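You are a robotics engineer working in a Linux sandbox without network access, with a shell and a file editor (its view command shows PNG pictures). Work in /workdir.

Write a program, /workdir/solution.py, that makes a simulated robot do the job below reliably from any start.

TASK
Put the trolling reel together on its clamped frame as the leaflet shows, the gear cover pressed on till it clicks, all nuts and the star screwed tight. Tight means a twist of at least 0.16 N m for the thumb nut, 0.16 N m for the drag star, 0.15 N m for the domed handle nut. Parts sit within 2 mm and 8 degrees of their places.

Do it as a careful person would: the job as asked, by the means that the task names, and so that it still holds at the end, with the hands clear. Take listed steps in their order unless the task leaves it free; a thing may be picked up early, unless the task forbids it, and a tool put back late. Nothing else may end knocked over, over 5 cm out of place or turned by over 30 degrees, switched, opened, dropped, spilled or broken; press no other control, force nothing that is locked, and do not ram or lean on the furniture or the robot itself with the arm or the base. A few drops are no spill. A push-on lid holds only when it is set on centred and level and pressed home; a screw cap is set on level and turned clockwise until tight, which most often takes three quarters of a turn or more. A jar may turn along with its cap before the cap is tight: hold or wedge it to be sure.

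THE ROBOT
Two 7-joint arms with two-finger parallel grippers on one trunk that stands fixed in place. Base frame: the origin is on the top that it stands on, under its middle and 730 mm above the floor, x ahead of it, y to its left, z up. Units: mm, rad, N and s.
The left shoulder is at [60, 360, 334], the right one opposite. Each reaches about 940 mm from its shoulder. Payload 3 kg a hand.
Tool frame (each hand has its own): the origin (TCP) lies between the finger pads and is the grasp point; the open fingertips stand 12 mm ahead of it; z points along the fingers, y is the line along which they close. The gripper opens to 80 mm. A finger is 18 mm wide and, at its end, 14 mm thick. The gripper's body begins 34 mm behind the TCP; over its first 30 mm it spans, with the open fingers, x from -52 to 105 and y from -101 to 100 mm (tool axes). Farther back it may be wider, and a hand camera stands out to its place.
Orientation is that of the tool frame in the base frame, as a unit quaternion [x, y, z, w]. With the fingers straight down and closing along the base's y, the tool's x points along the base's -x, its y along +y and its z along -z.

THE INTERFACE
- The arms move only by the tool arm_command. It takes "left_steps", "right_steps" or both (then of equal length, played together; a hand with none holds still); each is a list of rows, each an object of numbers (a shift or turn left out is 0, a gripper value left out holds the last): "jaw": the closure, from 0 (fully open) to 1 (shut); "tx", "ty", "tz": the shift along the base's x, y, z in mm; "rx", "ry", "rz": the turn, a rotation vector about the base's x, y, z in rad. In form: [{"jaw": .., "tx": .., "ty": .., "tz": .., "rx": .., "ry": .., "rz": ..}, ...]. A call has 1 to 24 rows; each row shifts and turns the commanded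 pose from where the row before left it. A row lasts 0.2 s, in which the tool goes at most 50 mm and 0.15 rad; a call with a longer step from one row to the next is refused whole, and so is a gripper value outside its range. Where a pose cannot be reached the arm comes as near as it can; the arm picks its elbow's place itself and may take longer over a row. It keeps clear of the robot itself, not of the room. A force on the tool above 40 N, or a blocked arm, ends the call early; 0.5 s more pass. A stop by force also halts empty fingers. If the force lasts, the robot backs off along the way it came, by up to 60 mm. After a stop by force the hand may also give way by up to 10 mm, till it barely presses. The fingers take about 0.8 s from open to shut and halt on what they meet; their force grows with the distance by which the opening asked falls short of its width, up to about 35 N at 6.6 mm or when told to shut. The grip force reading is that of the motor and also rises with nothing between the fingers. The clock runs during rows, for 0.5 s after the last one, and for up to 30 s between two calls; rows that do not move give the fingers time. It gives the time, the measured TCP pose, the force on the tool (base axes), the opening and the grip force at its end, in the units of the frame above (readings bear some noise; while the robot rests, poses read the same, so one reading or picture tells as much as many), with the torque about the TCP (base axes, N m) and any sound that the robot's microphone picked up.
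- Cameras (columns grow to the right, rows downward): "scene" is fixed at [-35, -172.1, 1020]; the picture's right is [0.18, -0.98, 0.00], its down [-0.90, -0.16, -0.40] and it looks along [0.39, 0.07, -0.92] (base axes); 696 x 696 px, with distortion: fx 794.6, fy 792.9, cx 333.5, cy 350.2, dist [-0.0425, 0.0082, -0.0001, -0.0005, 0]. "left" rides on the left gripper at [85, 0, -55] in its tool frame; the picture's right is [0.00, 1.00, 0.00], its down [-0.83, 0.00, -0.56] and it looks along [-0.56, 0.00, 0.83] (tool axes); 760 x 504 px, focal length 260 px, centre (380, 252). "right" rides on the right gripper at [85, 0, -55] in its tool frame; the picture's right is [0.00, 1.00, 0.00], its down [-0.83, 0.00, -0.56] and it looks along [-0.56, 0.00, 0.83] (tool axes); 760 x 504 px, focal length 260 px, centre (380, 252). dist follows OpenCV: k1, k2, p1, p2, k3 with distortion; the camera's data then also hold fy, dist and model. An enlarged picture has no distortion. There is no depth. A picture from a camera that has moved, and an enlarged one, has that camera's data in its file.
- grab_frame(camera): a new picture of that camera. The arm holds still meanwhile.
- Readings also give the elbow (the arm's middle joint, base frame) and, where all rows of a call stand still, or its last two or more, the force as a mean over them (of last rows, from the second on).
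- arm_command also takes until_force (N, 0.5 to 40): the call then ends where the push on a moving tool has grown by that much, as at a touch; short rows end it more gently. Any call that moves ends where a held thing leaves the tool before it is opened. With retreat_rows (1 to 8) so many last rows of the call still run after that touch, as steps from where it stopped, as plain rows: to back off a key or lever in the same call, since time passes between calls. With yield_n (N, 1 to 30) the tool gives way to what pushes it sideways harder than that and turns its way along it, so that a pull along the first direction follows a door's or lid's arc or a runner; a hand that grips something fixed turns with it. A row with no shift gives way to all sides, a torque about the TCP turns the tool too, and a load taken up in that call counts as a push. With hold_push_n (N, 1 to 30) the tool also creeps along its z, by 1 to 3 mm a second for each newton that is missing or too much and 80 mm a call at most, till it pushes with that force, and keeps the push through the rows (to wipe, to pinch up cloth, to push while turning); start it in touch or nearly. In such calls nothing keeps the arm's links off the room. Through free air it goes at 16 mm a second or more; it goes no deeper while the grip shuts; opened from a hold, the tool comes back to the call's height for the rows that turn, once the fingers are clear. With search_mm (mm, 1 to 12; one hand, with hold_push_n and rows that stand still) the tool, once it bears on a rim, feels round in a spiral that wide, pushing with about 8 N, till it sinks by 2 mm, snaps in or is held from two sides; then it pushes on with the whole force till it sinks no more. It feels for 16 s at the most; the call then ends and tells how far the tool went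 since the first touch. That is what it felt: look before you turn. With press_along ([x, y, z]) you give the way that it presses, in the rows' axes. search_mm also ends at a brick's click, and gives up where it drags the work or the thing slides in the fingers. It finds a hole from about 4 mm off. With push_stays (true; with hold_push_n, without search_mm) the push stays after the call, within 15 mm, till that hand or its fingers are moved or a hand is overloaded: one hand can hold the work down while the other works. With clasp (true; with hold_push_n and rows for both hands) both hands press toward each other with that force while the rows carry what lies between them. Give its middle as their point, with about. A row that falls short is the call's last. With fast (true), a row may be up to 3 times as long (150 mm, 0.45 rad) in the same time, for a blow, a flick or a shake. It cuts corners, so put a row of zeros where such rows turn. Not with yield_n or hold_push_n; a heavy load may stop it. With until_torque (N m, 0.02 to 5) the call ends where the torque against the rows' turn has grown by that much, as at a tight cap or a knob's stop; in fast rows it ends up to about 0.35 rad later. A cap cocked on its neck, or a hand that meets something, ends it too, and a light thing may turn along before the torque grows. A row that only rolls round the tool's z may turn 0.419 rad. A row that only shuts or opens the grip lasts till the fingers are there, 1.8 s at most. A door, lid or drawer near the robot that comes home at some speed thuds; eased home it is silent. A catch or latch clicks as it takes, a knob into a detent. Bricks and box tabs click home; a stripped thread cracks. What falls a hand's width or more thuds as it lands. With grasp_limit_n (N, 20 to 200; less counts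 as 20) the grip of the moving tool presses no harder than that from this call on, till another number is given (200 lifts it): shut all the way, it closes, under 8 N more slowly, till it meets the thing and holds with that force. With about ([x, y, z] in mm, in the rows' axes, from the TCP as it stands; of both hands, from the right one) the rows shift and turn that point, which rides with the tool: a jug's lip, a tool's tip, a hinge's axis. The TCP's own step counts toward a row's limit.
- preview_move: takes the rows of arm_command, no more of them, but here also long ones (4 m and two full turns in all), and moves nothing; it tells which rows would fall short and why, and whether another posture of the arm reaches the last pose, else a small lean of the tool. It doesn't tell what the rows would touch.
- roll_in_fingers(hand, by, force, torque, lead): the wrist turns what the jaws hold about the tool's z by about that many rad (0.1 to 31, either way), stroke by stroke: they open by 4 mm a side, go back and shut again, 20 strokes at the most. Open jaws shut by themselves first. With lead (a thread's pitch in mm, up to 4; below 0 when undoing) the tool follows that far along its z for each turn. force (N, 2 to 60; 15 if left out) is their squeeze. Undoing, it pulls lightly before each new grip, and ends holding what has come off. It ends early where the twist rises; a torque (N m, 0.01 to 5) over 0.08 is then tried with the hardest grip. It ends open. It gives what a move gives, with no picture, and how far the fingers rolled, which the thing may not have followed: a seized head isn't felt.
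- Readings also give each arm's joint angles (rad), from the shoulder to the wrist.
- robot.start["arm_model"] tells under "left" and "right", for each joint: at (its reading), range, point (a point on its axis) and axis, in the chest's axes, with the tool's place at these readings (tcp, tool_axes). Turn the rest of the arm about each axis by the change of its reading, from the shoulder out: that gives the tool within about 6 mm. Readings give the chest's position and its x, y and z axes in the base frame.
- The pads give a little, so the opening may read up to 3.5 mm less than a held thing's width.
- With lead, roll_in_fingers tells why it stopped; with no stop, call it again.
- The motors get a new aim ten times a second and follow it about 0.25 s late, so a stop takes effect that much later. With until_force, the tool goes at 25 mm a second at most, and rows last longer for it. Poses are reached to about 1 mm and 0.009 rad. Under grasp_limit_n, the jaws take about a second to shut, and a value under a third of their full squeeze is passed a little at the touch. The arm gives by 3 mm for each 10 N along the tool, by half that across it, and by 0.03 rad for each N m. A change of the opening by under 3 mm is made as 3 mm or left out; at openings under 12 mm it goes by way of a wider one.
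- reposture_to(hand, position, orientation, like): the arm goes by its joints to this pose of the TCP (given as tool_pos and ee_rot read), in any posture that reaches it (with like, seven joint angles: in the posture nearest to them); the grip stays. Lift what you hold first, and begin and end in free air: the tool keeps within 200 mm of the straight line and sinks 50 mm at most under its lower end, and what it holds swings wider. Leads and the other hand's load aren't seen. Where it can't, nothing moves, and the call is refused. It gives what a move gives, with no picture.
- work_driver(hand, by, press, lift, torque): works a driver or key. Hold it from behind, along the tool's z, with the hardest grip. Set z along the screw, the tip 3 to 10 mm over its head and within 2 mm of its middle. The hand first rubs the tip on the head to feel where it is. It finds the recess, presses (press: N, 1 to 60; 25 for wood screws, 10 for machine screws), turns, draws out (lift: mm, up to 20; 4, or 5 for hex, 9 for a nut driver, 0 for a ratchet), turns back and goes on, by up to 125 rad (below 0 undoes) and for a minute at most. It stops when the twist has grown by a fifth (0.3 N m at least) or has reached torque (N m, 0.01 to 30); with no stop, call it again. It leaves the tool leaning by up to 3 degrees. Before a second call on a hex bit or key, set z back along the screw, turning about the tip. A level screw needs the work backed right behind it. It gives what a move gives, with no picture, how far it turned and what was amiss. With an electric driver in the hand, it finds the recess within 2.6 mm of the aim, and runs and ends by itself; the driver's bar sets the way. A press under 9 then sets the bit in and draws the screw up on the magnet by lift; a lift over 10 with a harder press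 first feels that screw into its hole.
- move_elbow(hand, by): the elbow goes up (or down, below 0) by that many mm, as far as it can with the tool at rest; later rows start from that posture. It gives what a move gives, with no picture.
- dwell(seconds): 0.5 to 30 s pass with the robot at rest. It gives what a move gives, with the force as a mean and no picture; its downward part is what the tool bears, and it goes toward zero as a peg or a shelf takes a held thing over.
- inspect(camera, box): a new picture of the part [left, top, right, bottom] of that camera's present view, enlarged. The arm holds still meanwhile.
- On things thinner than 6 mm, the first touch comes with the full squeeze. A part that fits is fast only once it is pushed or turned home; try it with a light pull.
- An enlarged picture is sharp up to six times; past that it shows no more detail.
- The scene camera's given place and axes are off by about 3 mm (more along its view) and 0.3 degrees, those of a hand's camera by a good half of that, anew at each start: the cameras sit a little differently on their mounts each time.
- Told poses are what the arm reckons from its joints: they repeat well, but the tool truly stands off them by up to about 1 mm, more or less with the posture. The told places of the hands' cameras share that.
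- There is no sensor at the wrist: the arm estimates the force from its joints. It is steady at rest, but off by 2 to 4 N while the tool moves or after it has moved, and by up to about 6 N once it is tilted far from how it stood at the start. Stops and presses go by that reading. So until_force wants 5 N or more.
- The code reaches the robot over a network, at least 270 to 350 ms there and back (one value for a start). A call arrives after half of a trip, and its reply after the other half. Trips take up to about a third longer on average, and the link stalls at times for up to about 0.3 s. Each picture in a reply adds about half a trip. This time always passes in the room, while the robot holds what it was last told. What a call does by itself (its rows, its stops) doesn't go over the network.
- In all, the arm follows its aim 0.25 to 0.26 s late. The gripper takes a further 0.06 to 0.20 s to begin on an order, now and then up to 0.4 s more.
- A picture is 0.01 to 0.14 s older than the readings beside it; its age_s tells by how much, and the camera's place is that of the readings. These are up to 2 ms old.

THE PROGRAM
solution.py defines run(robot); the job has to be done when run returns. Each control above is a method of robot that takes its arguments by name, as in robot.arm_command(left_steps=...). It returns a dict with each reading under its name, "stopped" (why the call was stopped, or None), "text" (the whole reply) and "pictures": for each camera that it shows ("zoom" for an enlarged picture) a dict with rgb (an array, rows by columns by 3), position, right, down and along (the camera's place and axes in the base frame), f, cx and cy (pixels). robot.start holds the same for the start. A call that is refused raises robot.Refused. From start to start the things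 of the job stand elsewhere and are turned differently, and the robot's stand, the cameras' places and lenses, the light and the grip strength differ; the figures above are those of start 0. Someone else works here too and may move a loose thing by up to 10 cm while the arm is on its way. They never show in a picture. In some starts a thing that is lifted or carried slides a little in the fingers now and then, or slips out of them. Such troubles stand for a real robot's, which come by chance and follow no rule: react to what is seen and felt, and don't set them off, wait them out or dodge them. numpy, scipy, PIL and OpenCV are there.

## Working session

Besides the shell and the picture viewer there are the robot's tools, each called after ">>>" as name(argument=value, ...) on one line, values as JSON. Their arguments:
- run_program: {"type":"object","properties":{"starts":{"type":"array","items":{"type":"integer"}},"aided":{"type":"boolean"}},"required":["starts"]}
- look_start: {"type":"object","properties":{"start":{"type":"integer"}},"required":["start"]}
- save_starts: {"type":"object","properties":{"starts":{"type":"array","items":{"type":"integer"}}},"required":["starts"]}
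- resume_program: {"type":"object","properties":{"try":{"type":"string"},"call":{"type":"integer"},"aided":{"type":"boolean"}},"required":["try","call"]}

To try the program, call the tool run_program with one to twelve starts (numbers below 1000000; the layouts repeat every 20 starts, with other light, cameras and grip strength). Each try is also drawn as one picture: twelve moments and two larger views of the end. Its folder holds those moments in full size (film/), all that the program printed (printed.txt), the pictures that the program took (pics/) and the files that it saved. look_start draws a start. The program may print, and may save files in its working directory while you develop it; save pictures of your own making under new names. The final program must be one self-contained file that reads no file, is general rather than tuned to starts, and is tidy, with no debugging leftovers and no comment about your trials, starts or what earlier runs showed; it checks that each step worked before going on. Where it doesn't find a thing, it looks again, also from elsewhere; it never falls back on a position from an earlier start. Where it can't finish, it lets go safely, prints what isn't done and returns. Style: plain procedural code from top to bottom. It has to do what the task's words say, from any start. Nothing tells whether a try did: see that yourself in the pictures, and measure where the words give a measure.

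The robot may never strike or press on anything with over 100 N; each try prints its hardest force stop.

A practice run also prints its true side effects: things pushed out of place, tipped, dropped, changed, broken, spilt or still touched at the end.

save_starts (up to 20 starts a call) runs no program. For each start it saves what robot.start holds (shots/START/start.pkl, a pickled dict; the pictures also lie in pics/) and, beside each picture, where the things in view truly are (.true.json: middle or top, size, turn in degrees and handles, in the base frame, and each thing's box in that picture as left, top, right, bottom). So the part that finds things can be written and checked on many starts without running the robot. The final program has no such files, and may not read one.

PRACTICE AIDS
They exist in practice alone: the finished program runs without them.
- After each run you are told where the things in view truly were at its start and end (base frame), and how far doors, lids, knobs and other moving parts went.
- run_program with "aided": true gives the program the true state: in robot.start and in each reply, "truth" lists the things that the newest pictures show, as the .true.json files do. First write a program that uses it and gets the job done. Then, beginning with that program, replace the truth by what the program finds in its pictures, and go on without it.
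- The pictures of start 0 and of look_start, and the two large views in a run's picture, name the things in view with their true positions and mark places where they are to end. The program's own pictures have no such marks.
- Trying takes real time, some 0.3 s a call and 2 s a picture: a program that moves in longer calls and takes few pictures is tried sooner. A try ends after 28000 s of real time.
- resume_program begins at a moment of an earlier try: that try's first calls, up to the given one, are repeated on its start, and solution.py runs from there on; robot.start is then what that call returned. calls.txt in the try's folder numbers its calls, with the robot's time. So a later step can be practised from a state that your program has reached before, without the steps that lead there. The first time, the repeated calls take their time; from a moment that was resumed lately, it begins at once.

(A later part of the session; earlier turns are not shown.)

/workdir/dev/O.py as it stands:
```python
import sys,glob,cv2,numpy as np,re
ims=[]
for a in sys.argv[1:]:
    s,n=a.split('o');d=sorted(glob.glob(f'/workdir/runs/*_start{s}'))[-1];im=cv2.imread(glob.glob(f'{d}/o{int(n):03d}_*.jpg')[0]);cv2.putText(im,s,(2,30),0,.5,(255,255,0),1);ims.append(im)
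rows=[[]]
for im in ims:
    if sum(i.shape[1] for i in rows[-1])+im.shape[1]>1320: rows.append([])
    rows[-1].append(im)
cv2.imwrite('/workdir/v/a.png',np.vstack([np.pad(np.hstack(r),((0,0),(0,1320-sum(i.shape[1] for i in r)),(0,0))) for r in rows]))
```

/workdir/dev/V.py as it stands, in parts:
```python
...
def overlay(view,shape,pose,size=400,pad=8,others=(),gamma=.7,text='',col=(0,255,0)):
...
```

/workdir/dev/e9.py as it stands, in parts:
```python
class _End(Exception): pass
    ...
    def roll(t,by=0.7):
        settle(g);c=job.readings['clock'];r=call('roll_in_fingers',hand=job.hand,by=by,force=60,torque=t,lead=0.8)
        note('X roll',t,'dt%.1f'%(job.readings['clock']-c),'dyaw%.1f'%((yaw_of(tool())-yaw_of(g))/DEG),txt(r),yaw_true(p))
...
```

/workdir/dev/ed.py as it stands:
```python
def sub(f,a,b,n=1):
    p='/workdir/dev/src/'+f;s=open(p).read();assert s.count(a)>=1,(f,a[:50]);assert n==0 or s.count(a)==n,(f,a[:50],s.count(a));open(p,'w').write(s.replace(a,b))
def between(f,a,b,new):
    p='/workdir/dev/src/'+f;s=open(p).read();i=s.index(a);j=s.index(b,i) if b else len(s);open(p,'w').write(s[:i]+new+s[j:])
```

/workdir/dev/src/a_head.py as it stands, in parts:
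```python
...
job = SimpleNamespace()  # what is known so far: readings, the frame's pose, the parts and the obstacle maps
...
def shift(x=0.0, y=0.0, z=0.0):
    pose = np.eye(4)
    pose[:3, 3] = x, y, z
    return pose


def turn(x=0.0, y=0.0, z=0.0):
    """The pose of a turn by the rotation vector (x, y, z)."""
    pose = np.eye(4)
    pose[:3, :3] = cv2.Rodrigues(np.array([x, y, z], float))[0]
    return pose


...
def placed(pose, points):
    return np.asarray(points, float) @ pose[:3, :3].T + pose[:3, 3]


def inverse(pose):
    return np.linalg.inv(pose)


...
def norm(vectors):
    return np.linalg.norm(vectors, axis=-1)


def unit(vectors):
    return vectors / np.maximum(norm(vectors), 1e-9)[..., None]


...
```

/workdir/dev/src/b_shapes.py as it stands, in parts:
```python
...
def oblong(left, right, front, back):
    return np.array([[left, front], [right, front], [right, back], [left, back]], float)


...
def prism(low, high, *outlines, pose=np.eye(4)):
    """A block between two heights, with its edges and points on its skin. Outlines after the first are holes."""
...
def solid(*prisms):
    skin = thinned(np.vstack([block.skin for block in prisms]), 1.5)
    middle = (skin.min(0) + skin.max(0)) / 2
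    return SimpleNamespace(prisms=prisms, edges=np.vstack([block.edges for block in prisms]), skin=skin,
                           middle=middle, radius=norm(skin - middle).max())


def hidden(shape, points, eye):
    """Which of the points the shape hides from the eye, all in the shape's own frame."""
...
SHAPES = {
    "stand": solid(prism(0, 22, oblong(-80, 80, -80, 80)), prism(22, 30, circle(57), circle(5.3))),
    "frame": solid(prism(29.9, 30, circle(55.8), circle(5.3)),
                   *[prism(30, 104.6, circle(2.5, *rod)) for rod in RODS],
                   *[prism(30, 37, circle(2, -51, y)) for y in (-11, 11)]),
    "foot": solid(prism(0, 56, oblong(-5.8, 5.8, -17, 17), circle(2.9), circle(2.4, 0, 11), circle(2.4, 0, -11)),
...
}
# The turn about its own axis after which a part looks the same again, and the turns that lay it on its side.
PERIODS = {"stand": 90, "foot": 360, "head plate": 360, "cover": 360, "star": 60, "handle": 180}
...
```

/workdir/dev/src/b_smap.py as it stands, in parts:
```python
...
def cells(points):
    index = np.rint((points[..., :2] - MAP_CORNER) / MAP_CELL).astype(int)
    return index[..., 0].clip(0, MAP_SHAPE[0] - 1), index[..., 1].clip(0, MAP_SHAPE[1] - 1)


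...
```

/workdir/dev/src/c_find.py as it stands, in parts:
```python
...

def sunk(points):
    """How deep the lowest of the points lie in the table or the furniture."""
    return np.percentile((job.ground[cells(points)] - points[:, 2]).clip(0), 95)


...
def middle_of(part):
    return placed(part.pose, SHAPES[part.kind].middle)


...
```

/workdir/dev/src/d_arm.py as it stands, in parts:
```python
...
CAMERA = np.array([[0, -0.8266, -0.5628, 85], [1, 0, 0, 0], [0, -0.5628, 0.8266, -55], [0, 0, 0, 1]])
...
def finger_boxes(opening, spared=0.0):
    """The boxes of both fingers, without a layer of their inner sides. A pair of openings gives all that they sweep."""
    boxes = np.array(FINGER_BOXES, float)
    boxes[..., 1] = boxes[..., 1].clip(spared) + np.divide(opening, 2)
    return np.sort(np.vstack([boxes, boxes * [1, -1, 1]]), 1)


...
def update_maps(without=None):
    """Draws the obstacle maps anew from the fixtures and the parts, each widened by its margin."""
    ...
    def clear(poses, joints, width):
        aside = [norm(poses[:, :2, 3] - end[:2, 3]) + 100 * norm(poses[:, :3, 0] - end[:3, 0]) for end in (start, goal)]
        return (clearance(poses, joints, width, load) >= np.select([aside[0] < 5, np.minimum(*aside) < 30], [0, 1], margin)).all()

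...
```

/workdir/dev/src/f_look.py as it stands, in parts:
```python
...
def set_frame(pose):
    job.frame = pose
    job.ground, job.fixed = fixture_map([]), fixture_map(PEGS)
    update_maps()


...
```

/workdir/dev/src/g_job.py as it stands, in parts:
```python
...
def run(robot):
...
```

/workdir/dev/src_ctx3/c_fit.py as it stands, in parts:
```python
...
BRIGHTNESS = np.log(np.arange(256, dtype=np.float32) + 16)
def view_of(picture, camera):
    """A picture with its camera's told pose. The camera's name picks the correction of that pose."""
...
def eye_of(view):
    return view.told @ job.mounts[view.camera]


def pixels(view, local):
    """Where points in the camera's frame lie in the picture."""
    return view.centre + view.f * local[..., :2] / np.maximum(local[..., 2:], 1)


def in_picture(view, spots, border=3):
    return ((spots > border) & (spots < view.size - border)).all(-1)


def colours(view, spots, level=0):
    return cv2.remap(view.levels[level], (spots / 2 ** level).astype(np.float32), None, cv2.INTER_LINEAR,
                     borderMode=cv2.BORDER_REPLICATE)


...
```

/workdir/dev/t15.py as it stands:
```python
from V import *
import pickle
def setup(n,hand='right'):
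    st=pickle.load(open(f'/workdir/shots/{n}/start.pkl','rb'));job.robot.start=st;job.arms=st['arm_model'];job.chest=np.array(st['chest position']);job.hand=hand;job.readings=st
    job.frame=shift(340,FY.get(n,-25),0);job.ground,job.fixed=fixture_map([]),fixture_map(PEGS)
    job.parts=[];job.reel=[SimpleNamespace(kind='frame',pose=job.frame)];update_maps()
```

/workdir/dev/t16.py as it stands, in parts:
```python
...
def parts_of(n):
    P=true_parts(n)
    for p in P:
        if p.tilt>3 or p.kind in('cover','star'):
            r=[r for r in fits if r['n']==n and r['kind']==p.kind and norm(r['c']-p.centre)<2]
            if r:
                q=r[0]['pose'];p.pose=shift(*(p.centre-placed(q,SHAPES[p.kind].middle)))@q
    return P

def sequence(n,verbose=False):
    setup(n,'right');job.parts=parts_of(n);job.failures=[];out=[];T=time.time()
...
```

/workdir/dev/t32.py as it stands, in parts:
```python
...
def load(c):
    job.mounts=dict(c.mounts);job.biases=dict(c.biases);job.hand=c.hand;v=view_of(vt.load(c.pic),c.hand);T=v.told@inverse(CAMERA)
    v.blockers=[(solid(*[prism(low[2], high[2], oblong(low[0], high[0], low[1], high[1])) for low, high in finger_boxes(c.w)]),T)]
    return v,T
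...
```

```bash
cd /workdir; python3 - <<'E'
import glob,re,collections
D=collections.defaultdict(list)
for f in sorted(glob.glob('runs/0[23]*/log.txt')):
    s=int(f.split('start')[1].split('/')[0]);t=open(f).read()
    m=re.search(r'survey .*',t)
    if m:
        d=re.search(r'domed\((\S+?),(\S+?)\)(\S+)',m[0]);n=len(re.findall(r'\(\S+?,\S+?\)',m[0]))
        D[s%20].append((s,n,d and (int(d[1]),int(d[2]),d[3])))
        if s%20 in(10,16,3): print(s,re.findall(r'thumb\(\S+',m[0]))
for k in range(20): print(k,D[k])
E
```

```text
43 ['thumb(128,-76)0.63', 'thumb(441,28)0.60', 'thumb(511,-15)0.60']
56 ['thumb(102,14)0.69', 'thumb(462,-64)0.67', 'thumb(295,274)0.13']
63 ['thumb(512,-15)0.76', 'thumb(442,28)0.62', 'thumb(129,-75)0.60']
70 ['thumb(130,-482)0.79', 'thumb(134,-196)0.67', 'thumb(177,-448)0.52']
76 ['thumb(460,-64)0.70', 'thumb(101,14)0.64', 'thumb(292,272)0.64']
103 ['thumb(511,-15)0.73', 'thumb(128,-75)0.63', 'thumb(441,28)0.57']
110 ['thumb(133,-196)0.61', 'thumb(178,-451)0.53', 'thumb(131,-484)0.35']
116 ['thumb(293,271)0.76', 'thumb(461,-66)0.75', 'thumb(100,12)0.71']
0 [(60, 17, (214, 35, '0.67')), (100, 17, (216, 36, '0.73'))]
1 [(21, 17, (172, -175, '0.46')), (41, 16, (172, -176, '0.16')), (61, 17, (172, -177, '0.46'))]
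2 [(82, 17, (74, -139, '0.60')), (102, 17, (73, -140, '0.56'))]
3 [(43, 17, (128, -484, '0.74')), (63, 17, (129, -485, '0.74')), (103, 17, (127, -484, '0.86'))]
4 [(44, 17, (132, -217, '0.59')), (84, 17, (134, -220, '0.57'))]
5 [(65, 17, (134, -122, '0.59'))]
6 [(46, 17, (209, -442, '0.71')), (66, 17, (207, -441, '0.54')), (106, 16, (207, -442, '0.60'))]
7 [(27, 17, (246, -258, '0.70')), (27, 17, (247, -257, '0.72')), (87, 16, (247, -257, '0.51'))]
8 [(68, 17, (193, -44, '0.68')), (108, 17, (192, -43, '0.67'))]
9 [(49, 17, (168, 73, '0.75')), (69, 17, (169, 76, '0.70')), (109, 17, (168, 74, '0.70'))]
10 [(70, 17, (235, -745, '0.64')), (110, 17, (237, -747, '0.52'))]
11 [(71, 17, (247, -180, '0.57')), (111, 17, (245, -179, '0.52'))]
12 [(52, 17, (145, -20, '0.62')), (92, 17, (144, -22, '0.62'))]
13 [(93, 17, (160, -172, '0.68')), (113, 17, (161, -170, '0.58'))]
14 [(34, 17, (171, -294, '0.40')), (94, 17, (172, -292, '0.60'))]
15 [(95, 17, (265, -270, '0.68'))]
16 [(56, 17, (217, -94, '0.70')), (76, 17, (216, -94, '0.61')), (116, 17, (216, -96, '0.66'))]
17 [(57, 17, (413, -319, '0.62')), (97, 17, (415, -318, '0.57'))]
18 [(98, 17, (377, -390, '0.21')), (118, 16, None)]
19 [(99, 17, (220, -28, '0.60')), (119, 17, (222, -29, '0.64'))]
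```

```bash
cd /workdir; cat runs/033_start116/pics/011_zoom.json; echo; grep -n inspect runs/033_start116/calls.txt | head -3; grep -h "domed handle nut\[3[78][0-9].0, -39" runs/033_start118/log.txt | head -1 | grep -o "domed handle nut[^;]*"; grep -h "^[0-9]* examine" runs/0{28,31,33}*/log.txt | grep -v "up1.0 {[^}]*} o[0-9]* *cpu" | sed -e 's/   */ /g' | cut -c1-220 | grep -v "examine handle\|examine spool\|examine cover" | head -40
```

```text
{"position": [318.9, -362.1, 497.9], "right": [0.8647, 0.5022, -0.0069], "down": [0.4753, -0.8138, 0.3343], "along": [0.1623, -0.2924, -0.9424], "f": 392.9, "cx": 378.5, "cy": 354.2, "age_s": 0.02}
9:9 18.5 s inspect
12:12 22.4 s inspect
18:18 40.0 s inspect
507 examine head plate* [ 427.6 -150.6 16.9] y8.2 t6.9 up1.0 {'head plate': 0.84} o14 reel head plate[429.0, -152.0, 50.0]y-81.0t7; cpu21.6
962 examine thumb nut [379. 260. 10.6] y-91.2 t89.4 up0.0 {'thumb nut': 0.9, 'pinion': 0.72, 'sleeve': 0.68, 'domed nut': 0.8} o24 thumb nut[379.0, 251.0, 11.0]y-1.0t90; cpu8.2
1588 examine steel washer* [366.6 -24.3 120.7] y-83.1 t28.6 up0.9 {'steel washer': 0.83} o45 cpu3.4
160 examine foot [479.5 262.4 6. ] y-78.8 t89.6 up-0.0 {'foot': 0.72} o1 reel foot[484.0, 237.0, 11.0]y11.0t90; cpu3.5
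207 examine foot* [159. 189.9 5.9] y-105.9 t89.8 up-0.0 {'foot': 0.85} o3 reel foot[150.0, 165.0, 11.0]y-16.0t90; cpu6.9
273 examine foot* [150.6 135.1 6.1] y90.1 t89.9 up-0.0 {'foot': 0.84} o5 reel foot[152.0, 165.0, 11.0]y-15.0t90; reel foot[150.0, 165.0, 11.0]y0.0t90; cpu5.4
334 examine foot [ 249.4 -302.3 7.5] y-120.2 t0.1 up1.0 {'foot': 0.89} o7 reel foot[251.0, -296.0, 36.0]y-30.0t180; cpu3.6
364 examine foot [ 249.3 -302.6 7.6] y-120.1 t0.2 up1.0 {'foot': 0.85} o8 reel foot[251.0, -296.0, 36.0]y-30.0t180; cpu5.4
1620 examine sleeve [ 348.6 -116.6 7.1] y-1.0 t14.8 up1.0 {'sleeve': 0.89, 'thumb nut': 0.51, 'pinion': 0.61, 'domed nut': 0.51} o44 white spacer sleeve[348.0, -115.0, 15.0]y-178.0t15; cpu9.2
1760 examine steel washer* [354.5 0.4 100.4] y-5.5 t25.8 up0.9 {'steel washer': 0.89} o46 steel washer[353.0, 2.0, 102.0]y-78.0t26; cpu4.3
1619 examine main gear* [ 531. -235.9 31.2] y178.5 t89.1 up0.0 {'main gear': 0.7} o31 cpu5.5
1859 examine main gear* [ 544.1 -226.1 45.2] y178.2 t52.1 up0.6 {'main gear': 0.69} o34 cpu7.2
1899 examine main gear* [ 546.1 -222.3 44.4] y-177.5 t58.3 up0.5 {'main gear': 0.6} o36 cpu6.8
2058 examine main gear* [322.2 -92.9 73.7] y-87.9 t51.0 up0.6 {'main gear': 0.52} o39 cpu6.1
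2440 examine main gear* [295.7 6.1 96.4] y-39.7 t33.8 up0.8 {'main gear': 0.52} o49 cpu3.4
1538 examine sleeve [ 183.1 -287.8 7.6] y-177.4 t89.2 up0.0 {'sleeve': 0.9, 'thumb nut': 0.47, 'pinion': 0.82, 'domed nut': 0.59} o40 white spacer sleeve[176.0, -288.0, 7.0]y-87.0t90; cpu6.8
662 examine foot [ 196.4 -382.5 16.3] y-76.9 t89.9 up0.0 {'foot': 0.89} o9 reel foot[191.0, -356.0, 11.0]y-167.0t90; cpu3.3
834 examine foot [ 196.5 -382.6 16.3] y-76.9 t89.9 up0.0 {'foot': 0.89} o13 reel foot[191.0, -356.0, 11.0]y-167.0t90; cpu3.4
1032 examine foot [ 196.3 -382.3 16.6] y-77.0 t89.5 up-0.0 {'foot': 0.86} o16 reel foot[191.0, -356.0, 11.0]y-167.0t90; cpu3.3
1178 examine foot [ 196.4 -382.5 16.3] y-76.9 t89.9 up0.0 {'foot': 0.89} o19 reel foot[191.0, -356.0, 11.0]y-167.0t90; cpu3.2
1342 examine foot [ 183.9 -327.9 16.4] y103.1 t89.9 up-0.0 {'foot': 0.88} o22 reel foot[191.0, -356.0, 11.0]y-167.0t90; cpu1.5
1504 examine foot [ 196.3 -382.3 16.3] y-76.9 t89.9 up0.0 {'foot': 0.87} o25 reel foot[191.0, -356.0, 11.0]y-167.0t90; cpu1.8
1676 examine foot [ 196.5 -382.6 16.3] y-76.9 t89.8 up0.0 {'foot': 0.87} o28 reel foot[191.0, -356.0, 11.0]y-167.0t90; cpu2.9
1803 examine foot [ 196.2 -382.5 16.2] y-77.0 t89.7 up0.0 {'foot': 0.88} o32 reel foot[191.0, -356.0, 11.0]y-167.0t90; cpu2.2
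1920 examine foot [ 196.4 -382.5 16.4] y-76.8 t90.0 up-0.0 {'foot': 0.88} o34 reel foot[191.0, -356.0, 11.0]y-167.0t90; cpu2.1
2180 examine foot [ 196.4 -382.4 16.3] y-76.9 t89.8 up0.0 {'foot': 0.89} o38 reel foot[191.0, -356.0, 11.0]y-167.0t90; cpu2.8
2391 examine foot [ 196.3 -382.4 16.2] y-77.1 t89.6 up0.0 {'foot': 0.87} o41 reel foot[191.0, -356.0, 11.0]y-167.0t90; cpu3.0
2516 examine foot [ 196.3 -382. 16.4] y-77.0 t89.9 up-0.0 {'foot': 0.85} o43 reel foot[191.0, -356.0, 11.0]y-167.0t90; cpu2.5
1170 examine thumb nut [376. 253.5 1.4] y-5.3 t21.0 up0.9 {'thumb nut': 0.6, 'pinion': 0.65, 'sleeve': 0.68, 'domed nut': 0.81} o27 thumb nut[379.0, 251.0, 11.0]y-1.0t90; cpu9.3
1222 examine thumb nut [378.1 259.3 10.2] y-92.8 t88.9 up0.0 {'thumb nut': 0.83, 'pinion': 0.86, 'sleeve': 0.67, 'domed nut': 0.74} o29 thumb nut[379.0, 251.0, 11.0]y-1.0t90; cpu7.5
176 examine foot [488.9 207.7 6. ] y101.0 t89.5 up0.0 {'foot': 0.76} o1 reel foot[484.0, 237.0, 11.0]y11.0t90; cpu4.3
225 examine foot [478.3 263. 6. ] y-78.9 t89.8 up-0.0 {'foot': 0.86} o3 reel foot[484.0, 237.0, 11.0]y11.0t90; cpu3.2
272 examine foot [488.7 208.3 6.1] y101.0 t89.9 up0.0 {'foot': 0.72} o5 reel foot[484.0, 237.0, 11.0]y11.0t90; cpu4.0
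327 examine foot* [122.8 147.5 5.6] y15.0 t89.2 up0.0 {'foot': 0.76} o7 reel foot[150.0, 156.0, 11.0]y-75.0t90; cpu8.5
247 examine sleeve [ 348.7 -118.2 6.8] y-1.8 t13.7 up1.0 {'sleeve': 0.97, 'thumb nut': 0.51, 'pinion': 0.58, 'domed nut': 0.51} o3 white spacer sleeve[348.0, -115.0, 15.0]y-178.0t15; cpu8.0
282 examine sleeve [ 349.4 -118. 6.8] y3.4 t13.9 up1.0 {'sleeve': 0.93, 'thumb nut': 0.5, 'pinion': 0.59, 'domed nut': 0.5} o4 white spacer sleeve[348.0, -115.0, 15.0]y-178.0t15; cpu10.1
2539 examine domed nut* [220.4 -97.1 16.8] y-54.9 t0.0 up-1.0 {'domed nut': 0.71, 'thumb nut': 0.65, 'pinion': 0.39, 'sleeve': 0.43} o69 domed handle nut[219.0, -96.0, 9.0]y-123.0t180; cpu7.7
2597 examine domed nut* [ 148.4 -135.6 0.9] y167.1 t0.0 up1.0 {'domed nut': 0.65, 'thumb nut': 0.64, 'pinion': 0.63, 'sleeve': 0.66} o71 domed handle nut[146.0, -135.0, 11.0]y-87.0t90; cpu6.4
1670 examine sleeve [ 168.6 -289.4 7.9] y2.7 t89.0 up-0.0 {'sleeve': 0.89, 'thumb nut': 0.48, 'pinion': 0.81, 'domed nut': 0.55} o45 white spacer sleeve[176.0, -288.0, 7.0]y-87.0t90; cpu4.9
```

```bash
cd /workdir/dev; export OMP_NUM_THREADS=1; python3 - <<'E'
s=open('t16.py').read()
s=s.replace("""    return P

""","""    k,c=EXTRA[n];P.append(SimpleNamespace(kind=k,centre=np.array(c),tilt=0,pose=shift(*c[:2],job.ground[cells(np.array(c))])))
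    if n==18: P[-1].pose=shift(380,-393,13)@turn(x=.4)@shift(z=-8.7);P[-1].tilt=23
    return P
EXTRA={n:('domed nut',(*c,9)) for n,c in enumerate([(215,35),(172,-176),(74,-139),(128,-484),(133,-218),(134,-122),(208,-443),(247,-257),(193,-44),(168,74),(0,0),(246,-180),(145,-21),(160,-171),(171,-293),(265,-270),(0,0),(414,-319),(380,-393),(221,-28)])}
EXTRA[10]=('thumb nut',(134,-196,7));EXTRA[16]=('thumb nut',(293,272,7));EXTRA[3]=('thumb nut',(128,-75,7))

""",1)
open('t16.py','w').write(s)
E
cat > ds.py <<'E'
"""examine / held / hunt cases from logs"""
from t15 import *
import re
def load_state(run):
    s=int(run.split('start')[1]);setup(s%20)
    F=sorted(glob.glob(f'/workdir/runs/{run}/state*.pkl'),key=lambda f:int(f.split('_')[-1][:-4]));return [pickle.load(open(f,'rb')) for f in F]
def cases(run,pat=r'examine|best'):
    calls=[(int(l.split()[0]),float(l.split()[1]),l.split()[3]) for l in open(f'/workdir/runs/{run}/calls.txt') if len(l.split())>3]
    ins=[(n,t) for n,t,k in calls if k=='inspect'];L=open(f'/workdir/runs/{run}/log.txt').read().split('\n');hand='right';out=[]
    for i,l in enumerate(L):
        m=re.match(r'\d+    \. ([lr]) ',l)
        if m: hand={'l':'left','r':'right'}[m[1]]
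        m=re.match(r'(\d+) +('+pat+r') ([a-z ]+?)(\*?) \[(.*?)\] y(\S+) t(\S+) (?:up(\S+))?',l)
        if not m or m[2]=='best' and 'examine' not in L[i+1]: continue
        t=int(m[1]);ns=[n for n,tt in ins if tt<=t+.6][-2:]
        tr=re.findall(r'([a-z ]+)\[([^\]]*)\]y(\S+?)t(\d+);',l)
        out.append(SimpleNamespace(run=run,t=t,ok=m[2]=='examine',kind=m[3],dropped=bool(m[4]),pos=np.array(m[5].split(),float),yaw=float(m[6]),tilt=float(m[7]),up=m[8] and float(m[8]),ns=ns,hand=hand,truth=tr,o=re.search(r' o(\d+)',l)[1]))
    return out
_st={}
def views_of(c,without=True):
    if c.run not in _st: _st.clear();_st[c.run]=load_state(c.run);_st['f']=None
    S=_st[c.run];d=([d for d in S if d['calls']<=c.ns[0]] or S[:1])[-1]
    vars(job).update({k:v for k,v in d['job'].items() if k!='hand'});job.steps=d['steps'];job.unseen=0;job.hand=c.hand
    if _st['f'] is None: set_frame(job.frame);_st['f']=1
    job.parts=[p for p in job.parts if norm(middle_of(p)-c.pos)>30];update_maps();V=[]
    for n in c.ns:
        v=view_of(vt.load(f'/workdir/runs/{c.run}/pics/{n:03d}_zoom.png'),c.hand)
        fingers=[prism(low[2],high[2],oblong(low[0],high[0],low[1],high[1])) for low,high in finger_boxes(80)]
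        v.blockers=[(solid(*fingers),v.told@inverse(CAMERA))];V.append(v)
    return V
ALL=[os.path.basename(d) for d in sorted(glob.glob('/workdir/runs/0*')) if os.path.exists(d+'/log.txt') and glob.glob(d+'/state*.pkl') and int(os.path.basename(d)[:3])>=28]
if __name__=='__main__':
    import collections
    C=[c for r in ALL for c in cases(r)];print(len(ALL),len(C),collections.Counter((c.kind,c.ok,c.tilt>5) for c in C))
    print([ (p.kind,p.centre) for p in __import__('t16').parts_of(3) if 'nut' in p.kind or 'pin' in p.kind])
E
python3 ds.py
```

```text
32 811 Counter({('thumb nut', True, False): 131, ('pinion', True, False): 75, ('domed nut', True, False): 66, ('pillar', True, False): 61, ('foot', True, False): 53, ('black washer', True, False): 46, ('main gear', True, False): 42, ('handle', True, False): 39, ('steel washer', True, False): 34, ('cover', True, False): 34, ('spool', True, False): 30, ('head plate', True, False): 30, ('star', True, False): 28, ('domed nut', False, True): 27, ('sleeve', True, False): 24, ('foot', True, True): 21, ('main gear', True, True): 8, ('spool', True, True): 7, ('main gear', False, True): 6, ('thumb nut', True, True): 5, ('handle', True, True): 5, ('sleeve', True, True): 5, ('foot', False, False): 3, ('thumb nut', False, True): 3, ('domed nut', False, False): 3, ('cover', False, False): 2, ('thumb nut', False, False): 2, ('steel washer', True, True): 2, ('foot', False, True): 2, ('steel washer', False, True): 2, ('pinion', False, False): 2, ('black washer', True, True): 2, ('pinion', False, True): 2, ('handle', False, False): 2, ('head plate', True, True): 1, ('spool', False, True): 1, ('cover', True, True): 1, ('domed nut', True, True): 1, ('pillar', False, False): 1, ('main gear', False, False): 1, ('handle', False, True): 1})Traceback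 (most recent call last):
  File "/workdir/dev/ds.py", line 35, in <module>
    print([ (p.kind,p.centre) for p in __import__('t16').parts_of(3) if 'nut' in p.kind or 'pin' in p.kind])
                                       ~~~~~~~~~~~~~~~~~~~~~~~~~~^^^
  File "/workdir/dev/t16.py", line 11, in parts_of
    k,c=EXTRA[n];P.append(SimpleNamespace(kind=k,centre=np.array(c),tilt=0,pose=shift(*c[:2],job.ground[cells(np.array(c))])))
                                                                                             ^^^^^^^^^^
AttributeError: 'types.SimpleNamespace' object has no attribute 'ground'
```

```bash
cd /workdir/dev; export OMP_NUM_THREADS=1; sed -i "s/;EXTRA\[3\]=('thumb nut',(128,-75,7))//" t16.py; sed -i '$d' ds.py; cat > t48.py <<'E'
from ds import *
DRUMS={"domed nut":(10.7,0,13.5,True),"thumb nut":(10.7,4.2,14,True),"pinion":(8.2,0,14,True),"main gear":(22,0,10,True),"sleeve":(8,0,16,False)}
def finish(kind,pose,views,dbg=False):
    radius,low,high,ribbed=DRUMS[kind]
    angles=np.arange(0,2*np.pi,0.35/radius)
    ring=np.c_[np.cos(angles),np.sin(angles),0*angles]
    up=np.array([0,0,1.])
    bands=[(radius*ring+np.linspace(low+2,high-2,5)[:,None,None]*up,ring,ribbed,high-low)]
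    bands+=[(np.linspace(0.72,0.86,5)[:,None,None]*(radius-1*(kind=='pinion'))*ring+z*up,0*ring+s*up,False,radius/2) for z,s in((low,-1),(high,1))]
    good=total=1e-6;out=[]
    for view in views:
        into=inverse(eye_of(view))@pose;eye=inverse(into)[:3,3]
        for points,normals,ribs,width in bands:
            facing=(unit(eye-points[2])*normals).sum(1)
            w=np.where(facing>0.3,facing,0)*width
            for other,place in view.blockers: w=w*~hidden(other,placed(inverse(place)@pose,points[2]),placed(inverse(place),eye_of(view)[:3,3]))
            if not w.any(): continue
            seen=BRIGHTNESS[colours(view,pixels(view,placed(into,points)))].mean(2)
            fine=seen-sum(np.roll(seen,k,1) for k in range(-3,4))/7
            energy=((fine**2).mean(0)*w).sum()/w.sum();alike=((fine[1:]*fine[:-1]).mean(0)*w).sum()/w.sum()
            s=max(alike,0)/(energy+0.01**2) if ribs else 0.04**2/(energy+0.04**2)
            good+=s*w.sum();total+=w.sum();out.append('%s%.2f/%.3f(%.0f)'%('R' if ribs else 'f',s,energy**.5,w.sum()/30))
    return (good/total,' '.join(out)) if dbg else good/total
if __name__=='__main__':
    R=[]
    for run in ALL[int(sys.argv[1])::2]:
        for c in cases(run):
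            if c.kind not in DRUMS: continue
            V=views_of(c)
            if c.tilt<3 and c.ok and c.up>0: pose=shift(*c.pos)
            else: continue
            f,d=finish(c.kind,pose,V,True);R.append((c.kind,f,run,c.o,d))
    pickle.dump(R,open(f'/tmp/f{sys.argv[1]}.pkl','wb'))
E
python3 t48.py 0 & python3 t48.py 1; wait; python3 - <<'E'
import pickle,numpy as np
R=pickle.load(open('/tmp/f0.pkl','rb'))+pickle.load(open('/tmp/f1.pkl','rb'))
for k in set(r[0] for r in R):
    A=sorted([r for r in R if r[0]==k],key=lambda r:r[1]);print(k,np.percentile([a[1] for a in A],[0,5,25,50,75,100]).round(2))
    for a in A[:3]+[A[len(A)//2]]: print('  ',*a[2:])
E
```

```text
Traceback (most recent call last):
  File "/workdir/dev/t48.py", line 29, in <module>
    V=views_of(c)
  File "/workdir/dev/ds.py", line 27, in views_of
    v=view_of(vt.load(f'/workdir/runs/{c.run}/pics/{n:03d}_zoom.png'),c.hand)
              ~~~~~~~^^^^^^^^^^^^^^^^^^^^^^^^^^^^^^^^^^^^^^^^^^^^^^^^
  File "/workdir/dev/vt.py", line 6, in load
    d=json.load(open(f[:-4]+'.json'))
                ~~~~^^^^^^^^^^^^^^^^
FileNotFoundError: [Errno 2] No such file or directory: '/workdir/runs/028_start61/pics/279_zoom.json'
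Traceback (most recent call last):
  File "/workdir/dev/t48.py", line 29, in <module>
    V=views_of(c)
  File "/workdir/dev/ds.py", line 27, in views_of
    v=view_of(vt.load(f'/workdir/runs/{c.run}/pics/{n:03d}_zoom.png'),c.hand)
              ~~~~~~~^^^^^^^^^^^^^^^^^^^^^^^^^^^^^^^^^^^^^^^^^^^^^^^^
  File "/workdir/dev/vt.py", line 6, in load
    d=json.load(open(f[:-4]+'.json'))
                ~~~~^^^^^^^^^^^^^^^^
FileNotFoundError: [Errno 2] No such file or directory: '/workdir/runs/028_start60/pics/255_zoom.json'
Traceback (most recent call last):
  File "<stdin>", line 2, in <module>
FileNotFoundError: [Errno 2] No such file or directory: '/tmp/f0.pkl'
```

```bash
cd /workdir; ls runs/028_start61/pics | wc -l; ls runs/028_start61/pics | sort -n | tail -4; ls runs/033_start116/pics | wc -l;  ls runs/033_start116/pics | sort -n | tail -4; grep -c inspect runs/033_start116/calls.txt; ls runs/033_start116/pics | grep png | sort -n | awk -F_ '{printf $1" "}' | head -c 600; echo; grep inspect runs/033_start116/calls.txt | awk '{printf $1" "}' | head -c 600; df -h /workdir | tail -1
```

```text
370
1229_zoom.json
1229_zoom.png
1233_zoom.json
1233_zoom.png
738
1953_zoom.json
1953_zoom.png
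1956_zoom.json
1956_zoom.png
366
000 000 000 011 015 024 028 031 035 038 048 052 055 059 062 066 069 076 079 083 086 090 093 097 102 108 114 126 137 140 151 154 160 171 186 190 194 205 215 218 224 227 231 241 251 255 260 263 267 276 288 291 295 298 303 311 323 326 330 333 337 349 358 361 364 367 372 380 389 394 444 449 453 456 461 469 472 483 486 543 546 550 555 561 573 576 579 584 587 597 603 608 619 627 632 688 693 697 703 707 715 726 729 738 742 746 752 755 761 765 770 775 778 781 784 787 791 794 797 801 812 815 824 827 831 835 841 850 859 862 866 869 874 883 896 899 907 910 915 924 933 936 946 949 952 955 958 961 964 967 
9 12 18 21 24 27 30 36 39 42 45 48 51 54 59 62 65 68 71 74 77 81 86 91 102 111 114 123 126 131 141 154 158 162 172 181 184 189 192 196 205 215 218 223 226 230 238 249 252 256 259 263 271 282 285 288 291 295 306 315 318 321 324 328 336 345 350 397 402 405 408 413 421 424 434 437 492 495 498 503 509 520 523 526 531 534 544 549 554 565 573 578 632 637 640 646 650 658 669 672 681 684 688 694 697 703 707 712 717 720 723 726 729 732 735 738 742 753 756 765 768 772 776 781 790 799 802 806 809 814 823 835 838 846 849 854 863 872 875 884 887 890 893 896 899 902 905 908 911 914 917 920 923 928 939 949 9/dev/vda        252G  6.1G   76G   8% /
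```

```bash
cd /workdir/dev; export OMP_NUM_THREADS=1; python3 - <<'E'
s=open('ds.py').read()
s=s.replace("""    ins=[(n,t) for n,t,k in calls if k=='inspect'];""","""    Z=sorted(int(os.path.basename(f).split('_')[0]) for f in glob.glob(f'/workdir/runs/{run}/pics/*_zoom.png'))
    ins=[(n,t) for n,t,k in calls if k=='inspect'];pic=dict(zip([n for n,t in ins],Z));""").replace("ns=ns,","ns=ns,pics=[pic[n] for n in ns],").replace("for n in c.ns:","for n in c.pics:")
open('ds.py','w').write(s)
E
cat > t48b.py <<'E'
import pickle,numpy as np
R=pickle.load(open('/tmp/f0.pkl','rb'))+pickle.load(open('/tmp/f1.pkl','rb'))
for k in set(r[0] for r in R):
    A=sorted([r for r in R if r[0]==k],key=lambda r:r[1]);print(k,np.percentile([a[1] for a in A],[0,5,25,50,75,100]).round(2))
    for a in A[:3]+[A[len(A)//2]]: print('  ',*a[2:])
E
python3 t48.py 0 & python3 t48.py 1; wait; python3 t48b.py
```

```text
domed nut [0.03 0.51 0.69 0.73 0.78 0.88]
   033_start116 71 f0.03/0.236(34) R0.00/0.064(9) f0.03/0.226(29)
   033_start106 42 f0.72/0.025(34) R0.20/0.256(14) f0.24/0.071(26)
   031_start99 53 R0.03/0.034(15) f0.49/0.041(26) f0.72/0.025(34)
   028_start66 14 f0.56/0.035(34) R0.98/0.124(14) f0.81/0.019(26)
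pinion [0.13 0.27 0.35 0.41 0.48 0.59]
   033_start116 40 R0.00/0.094(16) f0.23/0.074(12) f0.18/0.086(20)
   033_start113 47 R0.00/0.007(14) f0.44/0.045(6) R0.35/0.331(5) f0.30/0.061(18)
   033_start113 51 f0.16/0.093(20) R0.64/0.183(5) f0.18/0.084(18)
   033_start111 39 f0.23/0.073(20) R0.97/0.258(9) f0.33/0.057(16)
main gear [0.07 0.08 0.34 0.7  0.82 0.93]
   031_start98 41 f0.06/0.158(143) R0.06/0.130(11) f0.09/0.128(117)
   031_start98 56 f0.09/0.130(141) R0.16/0.288(17) f0.05/0.166(104)
   031_start98 45 f0.10/0.121(143) f0.06/0.158(128)
   031_start98 30 R0.78/0.418(5) f0.88/0.015(131) f0.53/0.037(143)
sleeve [0.6  0.62 0.71 0.84 0.93 0.97]
   028_start76 46 f0.31/0.060(19) f0.88/0.015(19)
   028_start71 47 f0.70/0.026(19) f0.42/0.047(10) f0.65/0.029(15)
   028_start65 63 f0.42/0.047(19) f0.55/0.036(10) f0.88/0.015(19)
   031_start84 50 f0.92/0.012(19) f0.64/0.030(10) f0.87/0.015(15)
thumb nut [0.39 0.54 0.66 0.78 0.87 0.96]
   031_start99 20 R0.85/0.193(13) f0.01/0.381(23) f0.48/0.042(34)
   031_start99 24 R0.00/0.069(12) f0.75/0.023(24) f0.46/0.044(34)
   033_start110 34 R0.00/0.000(13) f1.00/0.000(22) f0.35/0.054(34)
   028_start65 47 f0.71/0.025(34) R0.93/0.225(8) f0.81/0.019(27)
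```

```bash
cd /workdir; python3 dev/O.py 116o40 113o47 99o20 99o24 106o42 110o34; python3 -c "
import cv2;a=cv2.imread('/workdir/v/a.png');cv2.imwrite('/workdir/v/a.png',cv2.resize(a,None,fx=.75,fy=.75))"
```

```text
(no output)
```

View /workdir/v/a.png

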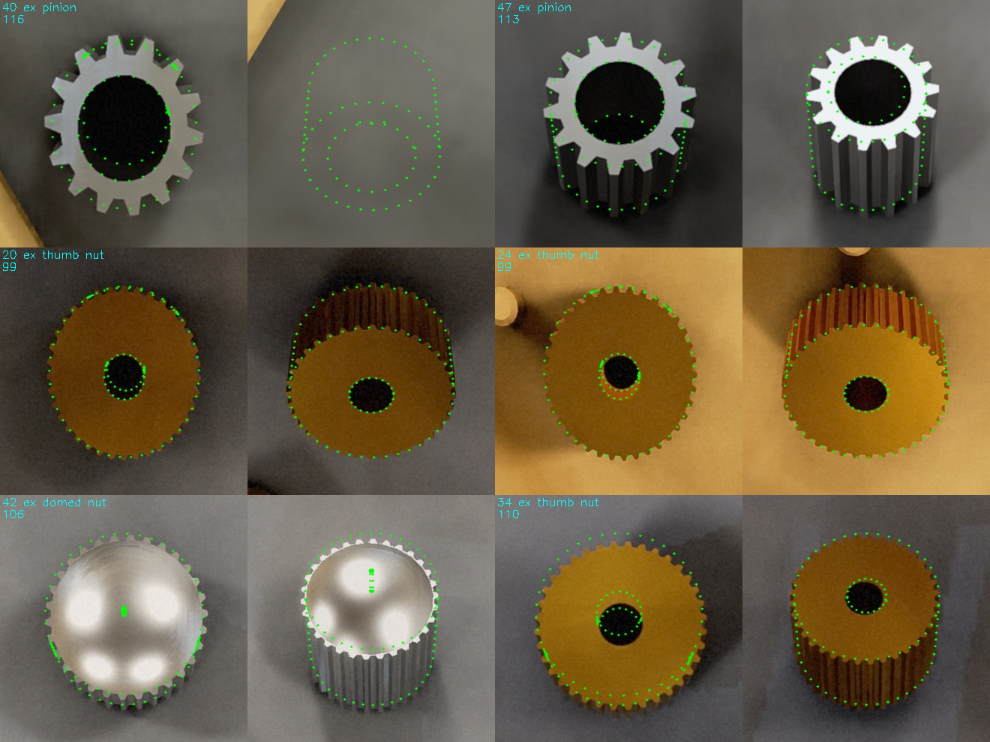

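```bash
cd /workdir/dev; export OMP_NUM_THREADS=1; cat > t49.py <<'E'
from t48 import *
ims=[]
for run,o in (('031_start99','20'),('031_start99','24'),('033_start110','34'),('033_start113','47')):
    c=[c for c in cases(run) if c.o==o][0];V=views_of(c);print(c.t,c.ns,c.pics,c.hand,c.pos)
    ims.append(np.hstack([overlay(v,SHAPES[c.kind],shift(*c.pos),200) for v in V]))
cv2.imwrite('/workdir/v/a.png',np.vstack([np.hstack(ims[:2]),np.hstack(ims[2:])]))
E
python3 t49.py; grep -n "" ../runs/031_start99/calls.txt | sed -n '/inspect/p' | awk '$2>650 && $2<760' | head
```

```text
767 [339, 342] [384, 388] right [170.5  55.3  -0. ]
980 [432, 435] [482, 485] right [468.2 120.8   8.7]
1793 [684, 693] [746, 755] right [ 129.7 -483.2   -0. ]
2066 [801, 815] [862, 876] right [ 146.9 -299.1    0. ]
334:334 750.9 s inspect
339:339 757.9 s inspect
```

View /workdir/v/a.png

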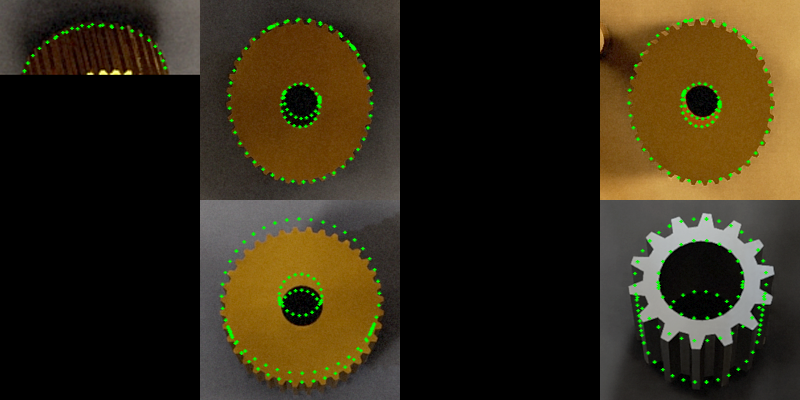

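```bash
cd /workdir/dev; export OMP_NUM_THREADS=1; sed -i 's/tt<=t+.6/tt<=t+1.7/' ds.py; cp -r src src_033; python3 - <<'E'
from ed import *
sub('b_shapes.py','''# The turn about its own axis''','''# Parts shaped like drums: the radius, the heights of both ends and whether the side is ribbed.
DRUMS = {"thumb nut": (10.7, 4.2, 14, True), "main gear": (21.5, 0, 10, True), "pinion": (8, 0, 14, True),
         "sleeve": (8, 0, 16, False), "domed nut": (10.7, 0, 13.5, True)}
# The turn about its own axis''')
sub('c_find.py','''def sunk(points):''','''def texture(kind, pose, views):
    """From 0 to 1: how far a drum shows smooth ends in close views, and ribs along its side if it has them."""
    if kind not in DRUMS:
        return 1
    radius, low, high, ribbed = DRUMS[kind]
    angles, rows, up = np.arange(0, 2 * np.pi, 0.35 / radius), np.linspace(0, 1, 5)[:, None, None], np.array([0, 0, 1])
    ring = np.c_[np.cos(angles), np.sin(angles), 0 * angles]
    bands = [(radius * ring + (low + 2 + (high - low - 4) * rows) * up, ring, high - low, ribbed)]
    bands += [((0.74 + 0.1 * rows) * radius * ring + z * up, way * up, radius / 2, False) for z, way in ((low, -1), (high, 1))]
    matched = total = 1e-6
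    for view, (points, normals, width, ribs) in product(views, bands):
        into = inverse(eye_of(view)) @ pose
        spots, facing = pixels(view, placed(into, points)), (unit(inverse(into)[:3, 3] - points[2]) * normals).sum(1)
        weights = width * facing * (facing > 0.3) * in_picture(view, spots[2])
        for other, place in view.blockers:
            weights *= ~hidden(other, placed(inverse(place) @ pose, points[2]), placed(inverse(place), eye_of(view)[:3, 3]))
        seen = BRIGHTNESS[colours(view, spots)].mean(2)
        fine = seen - sum(np.roll(seen, step, 1) for step in range(-3, 4)) / 7
        rough, alike = [(pairs.mean(0) * weights).sum() / (weights.sum() + 1e-6) for pairs in (fine * fine, fine[1:] * fine[:-1])]
        matched += weights.sum() * (np.clip(alike / (rough + 1e-4) / 0.8, 0, 1) if ribs else 1 / (1 + (rough / 0.13 ** 2) ** 2))
        total += weights.sum()
    return 0.4 + 0.6 * matched / total


def sunk(points):''')
E
cat > t48.py <<'E'
from ds import *
R=[]
for run in ALL[int(sys.argv[1])::2]:
    for c in cases(run):
        if c.kind not in DRUMS or not(c.tilt<3 and c.ok and c.up>0): continue
        V=views_of(c);R.append((c.kind,texture(c.kind,shift(*c.pos),V),run,c.o))
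pickle.dump(R,open(f'/tmp/f{sys.argv[1]}.pkl','wb'))
E
python3 t48.py 0 & python3 t48.py 1; wait; python3 t48b.py
```

```text
domed nut [0.44 0.92 1.   1.   1.   1.  ]
   033_start116 71
   033_start106 20
   033_start106 42
   031_start94 57
pinion [0.79 0.87 0.97 1.   1.   1.  ]
   033_start113 61
   033_start113 62
   033_start113 51
   033_start103 31
thumb nut [0.98 0.99 1.   1.   1.   1.  ]
   033_start108 24
   033_start113 31
   031_start99 20
   028_start71 31
sleeve [0.99 1.   1.   1.   1.   1.  ]
   033_start100 48
   031_start97 53
   033_start102 42
   031_start82 40
main gear [0.64 0.67 0.96 0.99 1.   1.  ]
   031_start98 56
   031_start98 41
   031_start98 45
   033_start118 28
```

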